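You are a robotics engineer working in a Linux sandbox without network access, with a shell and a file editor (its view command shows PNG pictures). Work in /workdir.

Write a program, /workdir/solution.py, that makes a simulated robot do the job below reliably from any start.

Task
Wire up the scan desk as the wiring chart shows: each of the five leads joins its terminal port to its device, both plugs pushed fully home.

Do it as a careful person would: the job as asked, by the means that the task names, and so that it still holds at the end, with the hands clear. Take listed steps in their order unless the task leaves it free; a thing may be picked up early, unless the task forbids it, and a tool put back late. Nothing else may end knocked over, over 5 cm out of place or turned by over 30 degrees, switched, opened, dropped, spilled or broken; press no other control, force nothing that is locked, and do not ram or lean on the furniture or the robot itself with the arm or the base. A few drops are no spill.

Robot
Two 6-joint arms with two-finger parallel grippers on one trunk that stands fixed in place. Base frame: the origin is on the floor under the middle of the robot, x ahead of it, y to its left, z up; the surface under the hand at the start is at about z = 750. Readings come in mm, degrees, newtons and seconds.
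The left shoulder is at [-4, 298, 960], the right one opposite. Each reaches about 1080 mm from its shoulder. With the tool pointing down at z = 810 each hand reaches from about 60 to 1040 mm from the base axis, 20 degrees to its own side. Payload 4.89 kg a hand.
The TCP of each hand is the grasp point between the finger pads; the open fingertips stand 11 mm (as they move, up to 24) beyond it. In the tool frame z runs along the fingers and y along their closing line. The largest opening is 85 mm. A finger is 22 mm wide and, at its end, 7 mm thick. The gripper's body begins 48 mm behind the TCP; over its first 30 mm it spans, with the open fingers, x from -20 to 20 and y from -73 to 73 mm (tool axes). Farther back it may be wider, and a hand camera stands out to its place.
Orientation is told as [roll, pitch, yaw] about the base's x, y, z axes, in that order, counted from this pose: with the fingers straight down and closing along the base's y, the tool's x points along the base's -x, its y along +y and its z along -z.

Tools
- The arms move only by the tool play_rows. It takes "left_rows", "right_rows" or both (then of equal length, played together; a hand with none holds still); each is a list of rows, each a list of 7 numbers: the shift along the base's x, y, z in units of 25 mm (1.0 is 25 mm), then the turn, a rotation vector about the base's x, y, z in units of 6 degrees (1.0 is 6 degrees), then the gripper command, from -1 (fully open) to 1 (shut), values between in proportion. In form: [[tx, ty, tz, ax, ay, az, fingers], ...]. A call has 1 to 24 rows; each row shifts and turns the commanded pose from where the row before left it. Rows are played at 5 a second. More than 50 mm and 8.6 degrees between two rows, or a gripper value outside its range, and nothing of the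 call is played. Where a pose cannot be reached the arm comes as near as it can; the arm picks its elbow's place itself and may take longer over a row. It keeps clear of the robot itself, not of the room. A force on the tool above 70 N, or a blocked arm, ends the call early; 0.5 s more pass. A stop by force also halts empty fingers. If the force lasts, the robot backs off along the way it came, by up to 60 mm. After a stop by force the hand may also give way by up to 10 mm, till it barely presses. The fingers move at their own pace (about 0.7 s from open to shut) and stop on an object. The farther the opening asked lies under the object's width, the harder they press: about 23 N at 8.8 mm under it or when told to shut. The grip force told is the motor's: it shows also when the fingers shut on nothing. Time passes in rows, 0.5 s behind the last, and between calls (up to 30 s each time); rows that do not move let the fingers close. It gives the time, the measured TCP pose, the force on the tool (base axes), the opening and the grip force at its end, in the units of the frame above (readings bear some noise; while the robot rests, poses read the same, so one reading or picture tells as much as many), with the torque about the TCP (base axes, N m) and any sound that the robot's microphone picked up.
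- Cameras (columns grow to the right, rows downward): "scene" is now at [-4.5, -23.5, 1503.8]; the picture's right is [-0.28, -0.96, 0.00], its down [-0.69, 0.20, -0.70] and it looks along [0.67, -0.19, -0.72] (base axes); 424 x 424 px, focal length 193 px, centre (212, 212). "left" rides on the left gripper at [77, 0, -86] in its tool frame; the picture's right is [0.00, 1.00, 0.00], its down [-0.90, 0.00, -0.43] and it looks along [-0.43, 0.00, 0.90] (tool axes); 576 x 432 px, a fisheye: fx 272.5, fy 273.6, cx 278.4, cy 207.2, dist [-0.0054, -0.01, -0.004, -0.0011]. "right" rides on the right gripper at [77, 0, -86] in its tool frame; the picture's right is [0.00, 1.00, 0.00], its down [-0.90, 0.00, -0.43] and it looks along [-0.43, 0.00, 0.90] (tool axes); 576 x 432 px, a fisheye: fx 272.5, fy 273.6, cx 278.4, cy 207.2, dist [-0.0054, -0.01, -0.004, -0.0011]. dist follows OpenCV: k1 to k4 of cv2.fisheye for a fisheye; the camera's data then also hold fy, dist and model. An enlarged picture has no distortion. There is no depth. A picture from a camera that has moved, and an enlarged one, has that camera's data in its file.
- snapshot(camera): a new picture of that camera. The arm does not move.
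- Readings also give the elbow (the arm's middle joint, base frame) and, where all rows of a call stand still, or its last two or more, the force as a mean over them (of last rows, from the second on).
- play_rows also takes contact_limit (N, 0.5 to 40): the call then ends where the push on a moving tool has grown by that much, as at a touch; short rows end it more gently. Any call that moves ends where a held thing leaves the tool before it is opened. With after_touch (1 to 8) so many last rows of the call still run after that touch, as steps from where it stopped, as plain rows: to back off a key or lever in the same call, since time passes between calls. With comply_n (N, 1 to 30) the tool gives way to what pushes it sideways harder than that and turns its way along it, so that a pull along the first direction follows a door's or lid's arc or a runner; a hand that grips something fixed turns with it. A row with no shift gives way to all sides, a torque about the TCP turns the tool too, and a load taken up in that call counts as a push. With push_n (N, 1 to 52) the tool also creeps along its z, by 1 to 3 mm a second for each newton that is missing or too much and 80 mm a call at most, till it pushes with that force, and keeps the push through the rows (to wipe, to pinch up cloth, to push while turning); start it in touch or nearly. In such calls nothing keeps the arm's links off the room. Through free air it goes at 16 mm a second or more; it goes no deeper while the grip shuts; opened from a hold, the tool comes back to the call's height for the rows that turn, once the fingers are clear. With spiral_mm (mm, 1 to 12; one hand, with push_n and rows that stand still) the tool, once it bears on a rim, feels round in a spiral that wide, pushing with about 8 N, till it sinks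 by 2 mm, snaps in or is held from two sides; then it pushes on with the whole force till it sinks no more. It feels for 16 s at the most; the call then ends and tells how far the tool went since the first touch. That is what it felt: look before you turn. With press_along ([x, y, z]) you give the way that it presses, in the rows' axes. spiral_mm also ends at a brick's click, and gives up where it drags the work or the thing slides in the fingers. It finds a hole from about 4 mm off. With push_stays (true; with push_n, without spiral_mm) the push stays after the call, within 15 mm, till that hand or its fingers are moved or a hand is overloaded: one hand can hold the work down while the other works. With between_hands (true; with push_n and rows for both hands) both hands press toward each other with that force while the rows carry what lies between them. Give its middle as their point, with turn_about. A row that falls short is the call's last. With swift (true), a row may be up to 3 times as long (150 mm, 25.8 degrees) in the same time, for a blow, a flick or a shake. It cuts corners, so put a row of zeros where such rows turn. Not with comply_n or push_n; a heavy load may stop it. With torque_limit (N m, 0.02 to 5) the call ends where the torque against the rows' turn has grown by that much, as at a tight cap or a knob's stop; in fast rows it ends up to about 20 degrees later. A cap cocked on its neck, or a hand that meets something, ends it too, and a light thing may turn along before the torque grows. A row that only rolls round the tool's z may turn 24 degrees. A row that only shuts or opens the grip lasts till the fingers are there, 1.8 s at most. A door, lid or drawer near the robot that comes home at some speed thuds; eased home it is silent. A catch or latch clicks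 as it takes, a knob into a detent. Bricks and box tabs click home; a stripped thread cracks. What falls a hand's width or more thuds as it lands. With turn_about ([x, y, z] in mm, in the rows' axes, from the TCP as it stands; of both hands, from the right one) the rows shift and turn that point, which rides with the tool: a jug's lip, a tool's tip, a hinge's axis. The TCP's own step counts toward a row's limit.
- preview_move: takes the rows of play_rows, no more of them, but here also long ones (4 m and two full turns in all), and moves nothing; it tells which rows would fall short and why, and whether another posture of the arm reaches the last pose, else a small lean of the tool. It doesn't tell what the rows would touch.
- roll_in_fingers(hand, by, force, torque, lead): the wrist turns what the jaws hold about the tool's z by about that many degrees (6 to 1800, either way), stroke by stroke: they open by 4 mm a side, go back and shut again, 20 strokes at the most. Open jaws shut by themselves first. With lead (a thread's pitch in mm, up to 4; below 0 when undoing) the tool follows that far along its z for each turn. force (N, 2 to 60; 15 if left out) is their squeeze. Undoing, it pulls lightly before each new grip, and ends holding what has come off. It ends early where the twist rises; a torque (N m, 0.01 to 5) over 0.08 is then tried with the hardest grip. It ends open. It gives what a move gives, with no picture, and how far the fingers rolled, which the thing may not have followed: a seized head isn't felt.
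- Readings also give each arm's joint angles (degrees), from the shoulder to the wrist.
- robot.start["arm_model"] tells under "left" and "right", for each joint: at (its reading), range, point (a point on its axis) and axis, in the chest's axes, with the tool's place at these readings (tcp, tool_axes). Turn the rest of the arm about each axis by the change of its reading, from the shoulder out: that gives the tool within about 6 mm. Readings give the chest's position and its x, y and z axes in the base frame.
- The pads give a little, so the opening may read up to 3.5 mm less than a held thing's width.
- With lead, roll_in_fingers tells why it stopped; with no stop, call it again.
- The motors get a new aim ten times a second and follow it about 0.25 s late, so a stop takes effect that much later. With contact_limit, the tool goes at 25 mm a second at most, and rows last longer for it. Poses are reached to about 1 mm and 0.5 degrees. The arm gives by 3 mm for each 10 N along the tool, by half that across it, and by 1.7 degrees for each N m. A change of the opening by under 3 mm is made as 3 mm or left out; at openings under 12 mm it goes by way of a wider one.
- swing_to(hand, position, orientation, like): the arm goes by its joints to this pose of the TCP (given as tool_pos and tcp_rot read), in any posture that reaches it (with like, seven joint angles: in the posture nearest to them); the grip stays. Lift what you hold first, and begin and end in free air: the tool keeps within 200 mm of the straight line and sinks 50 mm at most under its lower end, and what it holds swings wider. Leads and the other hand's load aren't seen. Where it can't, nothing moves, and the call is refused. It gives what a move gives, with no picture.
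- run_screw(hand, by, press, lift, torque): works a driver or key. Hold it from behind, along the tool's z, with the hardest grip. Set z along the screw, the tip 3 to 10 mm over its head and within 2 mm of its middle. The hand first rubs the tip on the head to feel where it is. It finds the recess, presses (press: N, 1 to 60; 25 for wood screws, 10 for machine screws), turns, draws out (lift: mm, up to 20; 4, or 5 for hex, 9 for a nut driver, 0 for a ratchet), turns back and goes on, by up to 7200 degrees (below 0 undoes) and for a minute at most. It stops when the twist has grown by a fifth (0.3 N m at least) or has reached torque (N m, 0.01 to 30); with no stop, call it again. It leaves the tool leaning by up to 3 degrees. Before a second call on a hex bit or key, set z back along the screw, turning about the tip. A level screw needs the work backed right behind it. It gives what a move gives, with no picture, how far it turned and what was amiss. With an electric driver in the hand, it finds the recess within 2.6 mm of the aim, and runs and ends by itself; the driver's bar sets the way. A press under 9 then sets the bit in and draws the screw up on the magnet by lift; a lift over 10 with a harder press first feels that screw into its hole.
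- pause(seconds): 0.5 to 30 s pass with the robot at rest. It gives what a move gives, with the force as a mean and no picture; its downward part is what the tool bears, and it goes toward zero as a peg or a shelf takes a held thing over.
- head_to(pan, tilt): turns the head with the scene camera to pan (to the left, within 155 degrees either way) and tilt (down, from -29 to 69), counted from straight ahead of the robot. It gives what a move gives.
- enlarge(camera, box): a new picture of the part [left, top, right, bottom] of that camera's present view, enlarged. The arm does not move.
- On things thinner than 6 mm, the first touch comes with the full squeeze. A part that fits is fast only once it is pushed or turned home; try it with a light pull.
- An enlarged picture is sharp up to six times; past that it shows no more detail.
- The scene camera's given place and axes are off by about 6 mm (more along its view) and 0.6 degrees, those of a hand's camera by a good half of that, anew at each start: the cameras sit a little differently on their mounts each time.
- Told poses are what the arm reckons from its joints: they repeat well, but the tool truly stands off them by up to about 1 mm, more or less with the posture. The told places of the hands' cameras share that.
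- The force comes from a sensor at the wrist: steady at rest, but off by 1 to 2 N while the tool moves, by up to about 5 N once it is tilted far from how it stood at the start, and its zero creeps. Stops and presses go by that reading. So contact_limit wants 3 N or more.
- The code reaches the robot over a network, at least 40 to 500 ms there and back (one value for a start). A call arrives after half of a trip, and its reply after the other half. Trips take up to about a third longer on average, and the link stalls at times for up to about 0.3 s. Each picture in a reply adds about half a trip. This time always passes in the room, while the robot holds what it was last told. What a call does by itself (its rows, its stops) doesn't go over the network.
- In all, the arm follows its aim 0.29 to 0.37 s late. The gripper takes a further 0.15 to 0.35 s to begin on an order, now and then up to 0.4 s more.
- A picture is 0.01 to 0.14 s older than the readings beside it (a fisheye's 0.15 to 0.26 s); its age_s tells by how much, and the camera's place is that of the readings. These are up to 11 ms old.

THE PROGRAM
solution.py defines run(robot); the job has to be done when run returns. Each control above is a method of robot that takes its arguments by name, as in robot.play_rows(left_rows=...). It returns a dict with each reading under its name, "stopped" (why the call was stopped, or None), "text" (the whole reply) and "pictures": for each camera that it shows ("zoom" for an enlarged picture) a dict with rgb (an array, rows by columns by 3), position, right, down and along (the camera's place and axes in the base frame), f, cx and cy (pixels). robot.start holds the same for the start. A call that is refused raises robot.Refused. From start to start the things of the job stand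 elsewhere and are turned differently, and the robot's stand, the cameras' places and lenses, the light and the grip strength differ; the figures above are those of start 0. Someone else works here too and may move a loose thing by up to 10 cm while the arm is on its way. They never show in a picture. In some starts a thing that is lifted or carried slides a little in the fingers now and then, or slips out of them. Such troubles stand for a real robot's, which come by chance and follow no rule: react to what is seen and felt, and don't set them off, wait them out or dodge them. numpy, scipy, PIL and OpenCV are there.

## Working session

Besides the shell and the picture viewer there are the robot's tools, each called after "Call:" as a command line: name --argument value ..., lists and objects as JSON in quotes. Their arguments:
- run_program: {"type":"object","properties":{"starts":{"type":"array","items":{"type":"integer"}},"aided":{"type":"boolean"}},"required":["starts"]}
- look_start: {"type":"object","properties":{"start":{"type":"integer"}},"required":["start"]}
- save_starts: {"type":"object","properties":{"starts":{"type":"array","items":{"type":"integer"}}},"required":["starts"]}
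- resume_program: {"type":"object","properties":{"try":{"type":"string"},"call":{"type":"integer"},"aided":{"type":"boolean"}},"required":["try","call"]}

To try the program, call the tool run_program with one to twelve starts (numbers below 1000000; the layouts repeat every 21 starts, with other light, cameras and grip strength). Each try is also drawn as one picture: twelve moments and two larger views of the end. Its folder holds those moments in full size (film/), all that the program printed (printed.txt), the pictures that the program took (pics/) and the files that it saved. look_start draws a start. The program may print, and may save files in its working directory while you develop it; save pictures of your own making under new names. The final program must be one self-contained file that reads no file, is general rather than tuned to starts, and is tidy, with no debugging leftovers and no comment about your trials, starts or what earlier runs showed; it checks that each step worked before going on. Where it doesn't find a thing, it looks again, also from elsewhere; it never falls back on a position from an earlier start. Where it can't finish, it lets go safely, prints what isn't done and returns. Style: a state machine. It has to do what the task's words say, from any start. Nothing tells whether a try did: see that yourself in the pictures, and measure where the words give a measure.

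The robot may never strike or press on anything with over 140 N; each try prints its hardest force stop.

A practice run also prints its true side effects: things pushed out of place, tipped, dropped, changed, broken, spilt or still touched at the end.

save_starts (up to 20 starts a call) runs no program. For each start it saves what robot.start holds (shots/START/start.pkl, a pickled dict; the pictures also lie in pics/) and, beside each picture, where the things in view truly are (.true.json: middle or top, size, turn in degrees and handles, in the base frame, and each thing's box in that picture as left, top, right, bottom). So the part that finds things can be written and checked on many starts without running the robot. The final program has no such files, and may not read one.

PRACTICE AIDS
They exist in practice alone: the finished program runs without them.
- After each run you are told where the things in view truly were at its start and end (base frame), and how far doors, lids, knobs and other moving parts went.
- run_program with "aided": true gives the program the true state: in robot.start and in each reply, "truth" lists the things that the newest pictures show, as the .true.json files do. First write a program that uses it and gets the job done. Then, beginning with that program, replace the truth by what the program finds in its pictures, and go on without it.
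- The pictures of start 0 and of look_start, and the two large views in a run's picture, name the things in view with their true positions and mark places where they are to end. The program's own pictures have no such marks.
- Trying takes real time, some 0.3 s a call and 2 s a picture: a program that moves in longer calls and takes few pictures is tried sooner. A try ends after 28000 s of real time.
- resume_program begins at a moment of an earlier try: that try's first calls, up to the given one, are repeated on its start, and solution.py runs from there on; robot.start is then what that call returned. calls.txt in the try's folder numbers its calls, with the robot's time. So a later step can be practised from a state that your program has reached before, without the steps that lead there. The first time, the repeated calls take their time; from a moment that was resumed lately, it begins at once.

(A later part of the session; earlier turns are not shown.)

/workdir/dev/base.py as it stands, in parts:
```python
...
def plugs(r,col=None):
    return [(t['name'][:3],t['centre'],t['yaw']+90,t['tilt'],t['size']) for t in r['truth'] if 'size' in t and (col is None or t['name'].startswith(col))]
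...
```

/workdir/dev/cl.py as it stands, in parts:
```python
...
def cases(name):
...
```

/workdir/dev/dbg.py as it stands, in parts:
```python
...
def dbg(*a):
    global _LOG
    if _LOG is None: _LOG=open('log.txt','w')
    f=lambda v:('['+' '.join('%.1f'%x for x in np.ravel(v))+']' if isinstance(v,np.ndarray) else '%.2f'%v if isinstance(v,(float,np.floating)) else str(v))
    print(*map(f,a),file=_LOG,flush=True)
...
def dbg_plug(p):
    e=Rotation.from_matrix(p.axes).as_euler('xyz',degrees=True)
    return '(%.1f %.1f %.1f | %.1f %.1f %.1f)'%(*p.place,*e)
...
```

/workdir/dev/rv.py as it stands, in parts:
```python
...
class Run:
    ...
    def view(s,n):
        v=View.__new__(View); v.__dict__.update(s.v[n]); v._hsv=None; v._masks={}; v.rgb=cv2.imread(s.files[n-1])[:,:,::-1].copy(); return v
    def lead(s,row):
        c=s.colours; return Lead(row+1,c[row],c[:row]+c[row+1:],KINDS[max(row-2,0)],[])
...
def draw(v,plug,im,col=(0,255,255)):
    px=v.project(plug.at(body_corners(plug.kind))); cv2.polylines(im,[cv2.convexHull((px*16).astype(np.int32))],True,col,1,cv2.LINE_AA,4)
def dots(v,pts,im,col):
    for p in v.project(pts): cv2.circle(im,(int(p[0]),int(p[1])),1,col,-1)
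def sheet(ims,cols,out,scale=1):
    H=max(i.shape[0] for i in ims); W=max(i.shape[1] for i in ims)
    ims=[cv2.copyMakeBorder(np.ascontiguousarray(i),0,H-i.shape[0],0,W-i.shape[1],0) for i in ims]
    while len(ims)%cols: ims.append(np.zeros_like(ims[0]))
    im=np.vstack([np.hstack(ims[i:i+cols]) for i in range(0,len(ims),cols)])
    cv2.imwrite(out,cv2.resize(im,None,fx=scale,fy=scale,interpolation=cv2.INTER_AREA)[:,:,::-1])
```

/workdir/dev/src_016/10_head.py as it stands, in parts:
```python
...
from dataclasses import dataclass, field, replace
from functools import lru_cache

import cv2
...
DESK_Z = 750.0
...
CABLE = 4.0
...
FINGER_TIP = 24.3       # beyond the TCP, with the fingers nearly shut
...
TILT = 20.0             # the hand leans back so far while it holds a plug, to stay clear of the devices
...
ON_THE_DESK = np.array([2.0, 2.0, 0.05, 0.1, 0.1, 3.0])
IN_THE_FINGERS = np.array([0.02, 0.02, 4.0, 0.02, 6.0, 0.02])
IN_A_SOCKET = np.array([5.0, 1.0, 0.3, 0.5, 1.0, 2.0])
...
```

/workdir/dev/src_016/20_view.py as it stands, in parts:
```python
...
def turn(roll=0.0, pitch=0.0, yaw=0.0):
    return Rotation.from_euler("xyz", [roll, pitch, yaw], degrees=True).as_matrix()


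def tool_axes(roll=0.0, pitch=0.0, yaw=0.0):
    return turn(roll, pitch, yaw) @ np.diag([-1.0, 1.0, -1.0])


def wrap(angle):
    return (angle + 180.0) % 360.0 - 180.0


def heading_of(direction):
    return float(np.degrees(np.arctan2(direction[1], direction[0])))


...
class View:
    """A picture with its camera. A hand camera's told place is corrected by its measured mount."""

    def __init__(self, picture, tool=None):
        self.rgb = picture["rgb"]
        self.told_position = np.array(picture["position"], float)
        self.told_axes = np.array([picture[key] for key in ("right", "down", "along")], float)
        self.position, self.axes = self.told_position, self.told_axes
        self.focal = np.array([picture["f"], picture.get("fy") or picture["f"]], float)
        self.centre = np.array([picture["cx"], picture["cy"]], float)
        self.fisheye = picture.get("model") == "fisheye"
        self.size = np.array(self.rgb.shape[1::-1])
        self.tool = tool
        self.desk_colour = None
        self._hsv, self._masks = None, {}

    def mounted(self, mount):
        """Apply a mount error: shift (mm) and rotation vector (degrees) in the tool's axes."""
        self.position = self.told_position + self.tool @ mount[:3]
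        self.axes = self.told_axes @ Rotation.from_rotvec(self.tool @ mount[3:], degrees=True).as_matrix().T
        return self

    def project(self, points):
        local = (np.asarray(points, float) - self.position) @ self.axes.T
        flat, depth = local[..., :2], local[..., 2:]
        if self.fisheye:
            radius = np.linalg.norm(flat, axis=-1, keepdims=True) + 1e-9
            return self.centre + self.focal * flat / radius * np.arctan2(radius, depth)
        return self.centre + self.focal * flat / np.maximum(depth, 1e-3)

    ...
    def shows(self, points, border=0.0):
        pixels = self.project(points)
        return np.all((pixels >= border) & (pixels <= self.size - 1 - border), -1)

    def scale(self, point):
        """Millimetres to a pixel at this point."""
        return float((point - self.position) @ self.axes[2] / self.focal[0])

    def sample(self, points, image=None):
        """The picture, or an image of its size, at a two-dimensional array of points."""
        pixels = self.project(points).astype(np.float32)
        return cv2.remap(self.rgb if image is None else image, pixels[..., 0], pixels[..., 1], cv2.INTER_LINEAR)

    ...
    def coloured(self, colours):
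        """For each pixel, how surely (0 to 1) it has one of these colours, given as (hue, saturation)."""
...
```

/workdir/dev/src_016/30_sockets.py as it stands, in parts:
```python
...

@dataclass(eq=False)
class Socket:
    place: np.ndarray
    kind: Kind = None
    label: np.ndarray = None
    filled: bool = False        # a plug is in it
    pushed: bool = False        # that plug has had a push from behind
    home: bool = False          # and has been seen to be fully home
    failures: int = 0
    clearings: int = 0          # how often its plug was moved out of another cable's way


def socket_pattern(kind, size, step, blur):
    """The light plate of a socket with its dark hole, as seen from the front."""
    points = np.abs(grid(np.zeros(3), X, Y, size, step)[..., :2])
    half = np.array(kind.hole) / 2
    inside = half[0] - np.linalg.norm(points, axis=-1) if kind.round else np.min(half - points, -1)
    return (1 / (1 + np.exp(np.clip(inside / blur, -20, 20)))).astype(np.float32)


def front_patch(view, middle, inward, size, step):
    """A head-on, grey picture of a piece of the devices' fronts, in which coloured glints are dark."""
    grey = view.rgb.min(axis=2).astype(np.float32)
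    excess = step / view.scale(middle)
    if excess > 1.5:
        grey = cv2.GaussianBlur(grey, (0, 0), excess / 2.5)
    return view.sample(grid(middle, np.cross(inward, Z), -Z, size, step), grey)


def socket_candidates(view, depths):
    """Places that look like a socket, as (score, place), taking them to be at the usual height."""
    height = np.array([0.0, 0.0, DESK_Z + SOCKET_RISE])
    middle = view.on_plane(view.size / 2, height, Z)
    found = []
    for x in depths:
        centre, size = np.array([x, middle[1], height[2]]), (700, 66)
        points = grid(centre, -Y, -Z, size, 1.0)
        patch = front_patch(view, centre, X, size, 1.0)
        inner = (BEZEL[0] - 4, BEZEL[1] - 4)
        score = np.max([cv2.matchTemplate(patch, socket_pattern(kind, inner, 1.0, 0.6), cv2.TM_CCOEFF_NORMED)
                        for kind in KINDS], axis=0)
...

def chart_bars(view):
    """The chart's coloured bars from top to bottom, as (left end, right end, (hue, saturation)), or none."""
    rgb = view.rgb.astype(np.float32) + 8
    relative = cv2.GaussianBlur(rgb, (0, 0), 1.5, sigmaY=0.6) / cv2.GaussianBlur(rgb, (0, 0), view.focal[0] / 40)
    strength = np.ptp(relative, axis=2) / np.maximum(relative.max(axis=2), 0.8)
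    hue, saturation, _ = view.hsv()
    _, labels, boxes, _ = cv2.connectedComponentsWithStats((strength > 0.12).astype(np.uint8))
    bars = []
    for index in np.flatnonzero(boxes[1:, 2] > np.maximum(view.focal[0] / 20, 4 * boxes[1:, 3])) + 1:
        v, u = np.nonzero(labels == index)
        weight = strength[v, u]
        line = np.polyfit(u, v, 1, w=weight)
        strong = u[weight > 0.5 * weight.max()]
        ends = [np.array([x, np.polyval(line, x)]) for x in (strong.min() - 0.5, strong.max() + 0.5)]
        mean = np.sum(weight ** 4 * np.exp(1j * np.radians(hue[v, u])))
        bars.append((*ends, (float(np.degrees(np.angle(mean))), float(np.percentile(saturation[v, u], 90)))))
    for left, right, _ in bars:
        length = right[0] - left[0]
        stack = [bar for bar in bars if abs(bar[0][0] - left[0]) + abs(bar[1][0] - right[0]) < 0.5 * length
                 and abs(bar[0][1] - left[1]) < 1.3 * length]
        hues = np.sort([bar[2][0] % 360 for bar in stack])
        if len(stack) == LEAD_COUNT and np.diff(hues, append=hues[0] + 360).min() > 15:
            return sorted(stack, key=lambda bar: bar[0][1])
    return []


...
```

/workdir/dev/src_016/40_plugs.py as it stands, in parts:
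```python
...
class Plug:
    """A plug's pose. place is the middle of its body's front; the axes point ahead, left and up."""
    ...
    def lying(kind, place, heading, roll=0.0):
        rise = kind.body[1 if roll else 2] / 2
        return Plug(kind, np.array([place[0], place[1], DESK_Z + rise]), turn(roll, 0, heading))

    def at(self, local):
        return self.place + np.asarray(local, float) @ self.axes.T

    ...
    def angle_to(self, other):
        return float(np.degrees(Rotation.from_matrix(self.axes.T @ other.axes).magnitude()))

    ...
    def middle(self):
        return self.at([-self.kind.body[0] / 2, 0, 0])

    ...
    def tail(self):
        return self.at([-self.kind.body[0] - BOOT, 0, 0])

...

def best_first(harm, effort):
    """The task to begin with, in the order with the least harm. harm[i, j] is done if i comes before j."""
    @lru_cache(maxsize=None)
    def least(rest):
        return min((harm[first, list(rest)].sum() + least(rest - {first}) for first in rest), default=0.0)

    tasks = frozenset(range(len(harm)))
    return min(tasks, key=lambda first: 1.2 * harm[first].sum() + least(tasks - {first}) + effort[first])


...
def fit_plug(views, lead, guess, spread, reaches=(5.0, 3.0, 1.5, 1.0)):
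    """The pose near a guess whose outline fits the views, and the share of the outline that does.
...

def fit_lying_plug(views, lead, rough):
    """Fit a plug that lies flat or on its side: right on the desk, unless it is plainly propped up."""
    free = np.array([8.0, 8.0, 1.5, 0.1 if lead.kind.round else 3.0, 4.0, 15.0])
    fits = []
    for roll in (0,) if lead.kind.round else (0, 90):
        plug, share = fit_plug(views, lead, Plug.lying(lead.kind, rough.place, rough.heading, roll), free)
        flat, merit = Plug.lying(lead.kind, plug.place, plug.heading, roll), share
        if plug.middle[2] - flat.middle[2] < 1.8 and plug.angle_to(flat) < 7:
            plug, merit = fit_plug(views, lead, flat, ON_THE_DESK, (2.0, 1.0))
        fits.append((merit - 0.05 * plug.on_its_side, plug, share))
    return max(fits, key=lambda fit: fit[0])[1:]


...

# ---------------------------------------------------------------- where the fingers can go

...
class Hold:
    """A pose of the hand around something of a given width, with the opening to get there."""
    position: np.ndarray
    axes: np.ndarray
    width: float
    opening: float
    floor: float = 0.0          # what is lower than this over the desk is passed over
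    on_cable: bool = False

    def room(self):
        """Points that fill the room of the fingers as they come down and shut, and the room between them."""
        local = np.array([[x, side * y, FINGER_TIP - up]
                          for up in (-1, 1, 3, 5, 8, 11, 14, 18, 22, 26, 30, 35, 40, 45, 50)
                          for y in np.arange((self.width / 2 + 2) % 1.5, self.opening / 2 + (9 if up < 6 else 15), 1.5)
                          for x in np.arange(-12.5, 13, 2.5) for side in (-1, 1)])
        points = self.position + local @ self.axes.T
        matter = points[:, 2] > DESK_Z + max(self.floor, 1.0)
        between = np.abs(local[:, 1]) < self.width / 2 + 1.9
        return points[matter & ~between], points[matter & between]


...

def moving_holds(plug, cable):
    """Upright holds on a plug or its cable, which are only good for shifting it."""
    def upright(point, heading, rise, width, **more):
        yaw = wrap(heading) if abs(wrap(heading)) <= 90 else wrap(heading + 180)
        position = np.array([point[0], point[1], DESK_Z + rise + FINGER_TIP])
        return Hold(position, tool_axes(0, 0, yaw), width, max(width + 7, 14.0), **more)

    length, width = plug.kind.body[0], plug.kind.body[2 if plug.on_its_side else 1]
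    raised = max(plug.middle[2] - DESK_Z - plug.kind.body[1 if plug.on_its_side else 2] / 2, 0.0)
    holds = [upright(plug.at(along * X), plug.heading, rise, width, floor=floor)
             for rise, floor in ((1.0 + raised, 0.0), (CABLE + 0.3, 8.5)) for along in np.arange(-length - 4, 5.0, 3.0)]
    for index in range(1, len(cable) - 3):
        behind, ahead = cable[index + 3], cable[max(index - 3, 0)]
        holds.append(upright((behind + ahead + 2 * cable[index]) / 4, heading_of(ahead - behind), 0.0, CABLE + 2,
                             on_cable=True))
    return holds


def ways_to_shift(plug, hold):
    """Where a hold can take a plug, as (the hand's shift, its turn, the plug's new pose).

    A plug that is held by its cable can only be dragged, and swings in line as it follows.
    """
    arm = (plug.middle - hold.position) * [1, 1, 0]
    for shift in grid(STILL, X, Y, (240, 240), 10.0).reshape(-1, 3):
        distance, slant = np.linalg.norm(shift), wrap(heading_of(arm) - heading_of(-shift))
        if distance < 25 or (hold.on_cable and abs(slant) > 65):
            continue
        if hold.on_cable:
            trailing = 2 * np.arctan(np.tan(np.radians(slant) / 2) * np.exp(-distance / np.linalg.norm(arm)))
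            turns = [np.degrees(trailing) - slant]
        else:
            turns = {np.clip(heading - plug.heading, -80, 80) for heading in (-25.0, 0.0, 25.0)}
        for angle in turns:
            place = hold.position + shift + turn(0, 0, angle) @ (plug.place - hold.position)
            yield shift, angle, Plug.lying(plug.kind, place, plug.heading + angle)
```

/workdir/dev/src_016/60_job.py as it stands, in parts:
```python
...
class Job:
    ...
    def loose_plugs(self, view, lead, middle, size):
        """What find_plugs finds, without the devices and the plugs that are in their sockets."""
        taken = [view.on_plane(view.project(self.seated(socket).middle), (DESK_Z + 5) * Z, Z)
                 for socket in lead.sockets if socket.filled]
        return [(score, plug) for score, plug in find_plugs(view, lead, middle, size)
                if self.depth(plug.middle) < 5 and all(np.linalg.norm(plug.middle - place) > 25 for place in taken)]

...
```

```bash
cd /workdir && python - <<'E'
import re
def sub(f,a,b,cnt=1):
    s=open(f).read(); assert s.count(a)>=1,(f,a[:60]); assert cnt==0 or s.count(a)==cnt,(f,a[:60],s.count(a)); open(f,'w').write(s.replace(a,b))
def between(f,a,b,new):
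    s=open(f).read(); i=s.index(a); j=s.index(b,i) if b else len(s); open(f,'w').write(s[:i]+new+s[j:])
sub('src/10_head.py','from functools import lru_cache\n','from functools import lru_cache, partial\nfrom itertools import product\n')
sub('src/10_head.py','IN_THE_FINGERS =','PROPPED_UP = np.array([8.0, 8.0, 1.5, 3.0, 4.0, 15.0])\nDANGLING = np.array([8.0, 8.0, 8.0, 20.0, 20.0, 20.0])\nIN_THE_FINGERS =')
sub('src/20_view.py','''A hand camera's told place is corrected by its measured mount."""''','''The camera's told place is corrected by its measured mount."""''')
sub('src/20_view.py','def __init__(self, picture, tool=None):','def __init__(self, picture, carrier=None):')
sub('src/20_view.py','        self.tool = tool\n','        self.carrier = self.axes.T if carrier is None else carrier      # the axes of what the camera rides on\n')
sub('src/20_view.py','''in the tool's axes."""
        self.position = self.told_position + self.tool @ mount[:3]
        self.axes = self.told_axes @ Rotation.from_rotvec(self.tool @ mount[3:], degrees=True).as_matrix().T''','''in the carrier's axes."""
        self.position = self.told_position + self.carrier @ mount[:3]
        self.axes = self.told_axes @ Rotation.from_rotvec(self.carrier @ mount[3:], degrees=True).as_matrix().T''')
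sub('src/30_sockets.py','''def chart_bars(view):''','''def head_mount(view, seen, places):
    """The mount error of the head's camera, from where it saw the sockets and where they have proved to be."""
    pixels = view.project(seen)
    return least_squares(lambda mount: np.append((view.mounted(mount).project(places) - pixels) / 0.2,
                                                 mount / [6, 6, 6, 0.6, 0.6, 0.6]), np.zeros(6), loss="soft_l1").x


def chart_bars(view):''')

f='src/40_plugs.py'
between(f,'@dataclass(eq=False)\nclass Lead:','def best_first','''@dataclass(eq=False)
class Lead:
    row: int                                        # of the chart
    colour: tuple
    other_colours: list
    kind: Kind
    sockets: list                                   # the left one first
    loose: list = field(default_factory=list)       # its plugs that were last seen lying about
    misses: list = field(default_factory=list)      # places where a close look found no plug

    @property
    def empty_sockets(self):
        return [socket for socket in self.sockets if not socket.filled]

    def beside_lane(self, socket, place):
        """How far a place is to the left of where this lead's cable hangs from a socket."""
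        return place[1] - socket.place[1] + (10 if socket is self.sockets[0] else -10)

    def note(self, sightings):
        """Keep the surest of some sightings, given as (score, plug), as the loose plugs."""
        rated = [(score - 0.2 * sum(np.linalg.norm(plug.middle - miss) < 30 for miss in self.misses), plug)
                 for score, plug in sightings]
        self.loose = []
        for score, plug in sorted(rated, key=lambda item: -item[0]):
            if score > 0.45 and len(self.loose) < len(self.empty_sockets) and all(
                    np.linalg.norm(plug.middle - other.middle) > 15 for other in self.loose):
                dbg("  ", self.row, score, dbg_plug(plug))  # DBG
                self.loose.append(plug)

    def pairs(self):
        """Which loose plug goes to which socket, as (socket, plug), such that the ends don't cross."""
        if len(self.loose) == len(self.empty_sockets):
            return list(zip(self.empty_sockets, sorted(self.loose, key=lambda plug: -plug.tail[1])))
        return [(min(self.empty_sockets, key=lambda socket: np.linalg.norm(socket.place - plug.place)), plug)
                for plug in self.loose]


def within(distance, limit):
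    """How surely (0 to 1) a distance is under a limit."""
    return float(np.clip((limit - distance) / 15, 0, 1))


class Task:
    """A loose plug, the socket that it is to go into, and how its cable runs in one of the head's views."""

    def __init__(self, lead, socket, plug, views):
        self.lead, self.socket, self.plug = lead, socket, plug
        self.view = min(views, key=lambda view: abs(view.project(plug.at(-80 * X))[0] - view.centre[0]))
        path = np.vstack([np.linspace(plug.place, plug.tail, 9, endpoint=False),
                          trace_cable([self.view], lead, plug, 160)])
        self.cable = np.linspace(path[:-1], path[1:], 4, endpoint=False, axis=1).reshape(-1, 3)

    def side_of(self, other):
        return np.sign(other.plug.middle[1] - self.plug.middle[1])

    def sweeps(self, side, place, margin=45.0):
        """How surely the cable, on the way to the socket, comes over a place that is now to one side (1 is left)."""
        return within(side * self.lead.beside_lane(self.socket, place), margin)

    def covered_by(self, other, stretch):
        """How plainly the other's colour takes the place of this cable's, somewhere in a stretch of it."""
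        own, theirs = (self.view.sample(self.cable[None, stretch], self.view.coloured([task.lead.colour]))
                       for task in (self, other))
        return np.max(theirs - own)

    def lifts(self, other):
        """How much (0 to 1) taking up this plug takes another along, whose cable lies across it."""
        crossing = np.argwhere(np.linalg.norm((self.cable[:, None] - other.cable)[..., :2], axis=-1) < 4)
        if len(crossing) == 0 or self.lead is other.lead:
            return 0.0
        first = crossing[np.argmin(crossing.sum(axis=1))]
        own, theirs = crossing[crossing.sum(axis=1) < first.sum() + 30].T
        under = self.covered_by(other, own) > max(other.covered_by(self, theirs), 0)
        return float(under * np.prod(1 - first / 240))


''')
between(f,'def fit_lying_plug','# ---------------------------------------------------------------- where','''def fit_loose_plug(views, lead, rough):
    """Fit a plug that the first view shows. It mostly lies on the desk, but may be propped up or dangle."""
    kind, fits = lead.kind, []
    may_roll = np.array([1, 1, 1, 0.01 if kind.round else 1, 1, 1])
    for roll in (0,) if kind.round else (0, 90):
        plug, share = fit_plug(views, lead, Plug.lying(kind, rough.place, rough.heading, roll), PROPPED_UP * may_roll)
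        flat, merit = Plug.lying(kind, plug.place, plug.heading, roll), share
        if plug.middle[2] - flat.middle[2] < 1.8 and plug.angle_to(flat) < 7:
            plug, merit = fit_plug(views, lead, flat, ON_THE_DESK, (2.0, 1.0))
        fits.append((merit - 0.05 * plug.on_its_side, plug, share))
    if max(fit[2] for fit in fits) < 0.75:
        sight = rough.middle - views[0].position
        for rise, pitch, swing in product((6, 17, 28, 38), (5, 45), (-20, 20)):
            axes = turn(0, pitch, rough.heading + swing)
            guess = Plug(kind, rough.middle + sight * rise / sight[2] + axes[:, 0] * kind.body[0] / 2, axes)
            plug, share = fit_plug(views, lead, guess, DANGLING * may_roll, (8.0, 5.0, 3.0, 1.5, 1.0))
            fits.append((share - 0.1, plug, share))
    return max(fits, key=lambda fit: fit[0])[1:]


def trace_cable(views, lead, plug, length):
    """Points along a plug's cable, 4 mm apart, from its boot on. It keeps to the desk unless the views tell otherwise."""
    masks = [cv2.GaussianBlur(np.maximum(view.coloured([lead.colour]), 0.45 * view.coloured(lead.other_colours)),
                              (0, 0), 1.0 / view.scale(plug.middle)) for view in views]
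    swings, climbs = np.array(list(product(np.arange(-30, 31, 3), np.arange(-15, 16, 5) if views[1:] else [-10]))).T
    path, ahead = [plug.tail], -plug.axes[:, 0]
    while len(path) * 4 < length:
        yaw, pitch = np.radians(heading_of(ahead) + swings), np.arcsin(ahead[2]) + np.radians(climbs)
        directions = np.stack([np.cos(pitch) * np.cos(yaw), np.cos(pitch) * np.sin(yaw), np.sin(pitch)], -1)
        fan = path[-1] + directions[:, None] * np.arange(2.0, 15.0)[:, None]
        fan[..., 2] = np.maximum(fan[..., 2], DESK_Z + CABLE / 2)
        covers = [view.sample(fan, mask).mean(axis=1) for view, mask in zip(views, masks) if view.shows(fan).all()]
        if not covers or np.mean(covers, axis=0).max() < 0.25:
            break
        best = np.argmax(np.mean(covers, axis=0) - np.hypot(swings, climbs) / 600 - fan[:, -1, 2] / 150)
        ahead = (fan[best, 2] - path[-1]) / np.linalg.norm(fan[best, 2] - path[-1])
        path.append(fan[best, 2])
    return np.array(path)


''')
sub(f,'''    floor: float = 0.0          # what is lower than this over the desk is passed over
    on_cable: bool = False
''','''    floor: float = 0.0          # what is lower than this over the desk is passed over
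    on_cable: bool = False
    point: np.ndarray = None    # the place on the lead that is gripped
    awkwardness: float = 0.0

    def backed(self, distance):
        """The hand's pose some way back along the fingers."""
        return self.position - distance * self.axes[:, 2], self.axes
''')
between(f,'def moving_holds','def ways_to_shift','''def moving_holds(plug, cable):
    """Holds on a plug or its cable that are only good for shifting it; upright, or leaning back and aside."""
    def hold(point, direction, width, rise, leans, **more):
        yaw = wrap(2 * heading_of(direction)) / 2
        axes = tool_axes(leans[1], -leans[0], yaw)
        opening = max(width + 7, 14.0)
        position = point - axes @ [6.0 * (leans[0] > 0), 0.0, FINGER_TIP - 4]
        lowest = min((position + axes @ [11.0, side * (opening / 2 + 7), FINGER_TIP])[2] for side in (-1, 1))
        position -= axes[:, 2] * (lowest - max(DESK_Z + rise, min(lowest, point[2] - 5))) / axes[2, 2]
        awkwardness = np.linalg.norm(point - plug.middle) / 10 + leans[0] / 20 + abs(leans[1]) / 4 + (rise > 1)
        return Hold(position, axes, width, opening, point=point, awkwardness=awkwardness + 3 * (width < 7), **more)

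    length, holds = plug.kind.body[0], []
    breadth = plug.kind.body[1] if plug.kind.round else np.abs(plug.axes[2, :0:-1]) @ plug.kind.body[1:]
    breadth /= 1.0 if plug.kind.round else np.linalg.norm(plug.axes[2, 1:])
    for leans in ((0, 0), (TILT, 0), (TILT, 12), (TILT, -12)):
        for along in np.arange(-length - 4, 5.0, 4.0):
            holds.append(hold(plug.at(along * X), plug.axes[:, 0], breadth, 1.0, leans))
            if not leans[1]:
                holds.append(hold(plug.at(along * X), plug.axes[:, 0], breadth, CABLE + 0.3, leans, floor=8.5))
        behind_the_body = plug.at(-(length + (7 if leans[0] == 0 else 18)) * X)
        for index in range(1, len(cable) - 3, 2):
            behind, ahead = cable[index + 3], cable[max(index - 3, 0)]
            if not leans[1] or index < 10:
                holds.append(hold((behind + ahead + 2 * cable[index]) / 4, ahead - behind, CABLE + 2, 0.0, leans,
                                  on_cable=True))
    return holds


''')
sub(f,"        behind_the_body = plug.at(-(length + (7 if leans[0] == 0 else 18)) * X)\n","")
sub('dev/rv.py',"v._hsv=None; v._masks={};","v._hsv=None; v._masks={}; v.carrier=getattr(v,'carrier',getattr(v,'tool',None));")
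E
python dev/build.py lib; cat > dev/tr.py <<'E'
import sys,time; sys.path.insert(0,'/workdir/dev')
from cl import *
sol.dbg=lambda *a:None
ims=[]
for a in sys.argv[1:]:
    name,w0=a.split(':')
    for r,job,w,c,nxt in cases(name):
        if w!=int(w0): continue
        vs=[r.view(w),r.view(c)]; t=time.time()
        rough=min((p for _,p in job.loose_plugs(vs[0],job.lead,job.plug.middle,(320,320))),key=lambda p:np.linalg.norm(p.middle-job.plug.middle))
        plug,share=fit_loose_plug(vs,job.lead,rough); vs=[r.view(c+1)]+vs
        t1=time.time(); cable=trace_cable(vs,job.lead,plug,200)
        print(a,dbg_plug(plug),'%.2f'%share,'t %.1f %.1f'%(t1-t,time.time()-t1),np.round(cable[::3,2]-750).astype(int))
        for v in vs[:1]+vs[2:]:
            im=v.rgb.copy(); draw(v,plug,im); dots(v,cable,im,(255,255,255)); ims.append(im)
sheet(ims,4,'/tmp/o.png',0.65)
E
python dev/tr.py 016_start9:80 016_start9:107 016_start18:95 016_start18:122 016_start2:71 016_start2:75
```

```text
016_start9:80 (897.7 -394.9 756.5 | -0.0 0.0 48.3) 0.90 t 0.5 0.1 [ 6  5  5  7 10 11 13 15 16 15 13 11  6  2  2  2  2]
016_start9:107 (900.2 -397.9 756.5 | -0.0 0.0 43.3) 0.90 t 0.4 0.1 [6 3 2 2 2 2 2 2 2 2 2 2 2 2 2 2 2]
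016_start18:95 (904.8 -294.3 754.9 | -1.3 11.6 -14.5) 0.90 t 0.4 0.1 [13 15 16 18 19 21 21 20 19 18 17 12  5  2  2  2  2]
016_start18:122 (892.9 -417.4 756.9 | -4.4 35.7 -25.8) 0.90 t 1.4 0.1 [29 35 39 42 44 46 46 45 42 38 35 30 24 18 12  6  2]
016_start2:71 (848.5 -271.3 755.1 | 0.5 8.9 37.1) 0.81 t 0.3 0.1 [11 13 15 16 16 15 14 13 12 10  6  2  2  2  2  2  2]
016_start2:75 (685.0 -326.6 755.0 | 0.0 0.0 77.6) 0.87 t 0.4 0.1 [5 5 4 3 2 2 2 2 2 2 2 2 2 2 2 2 2]
```

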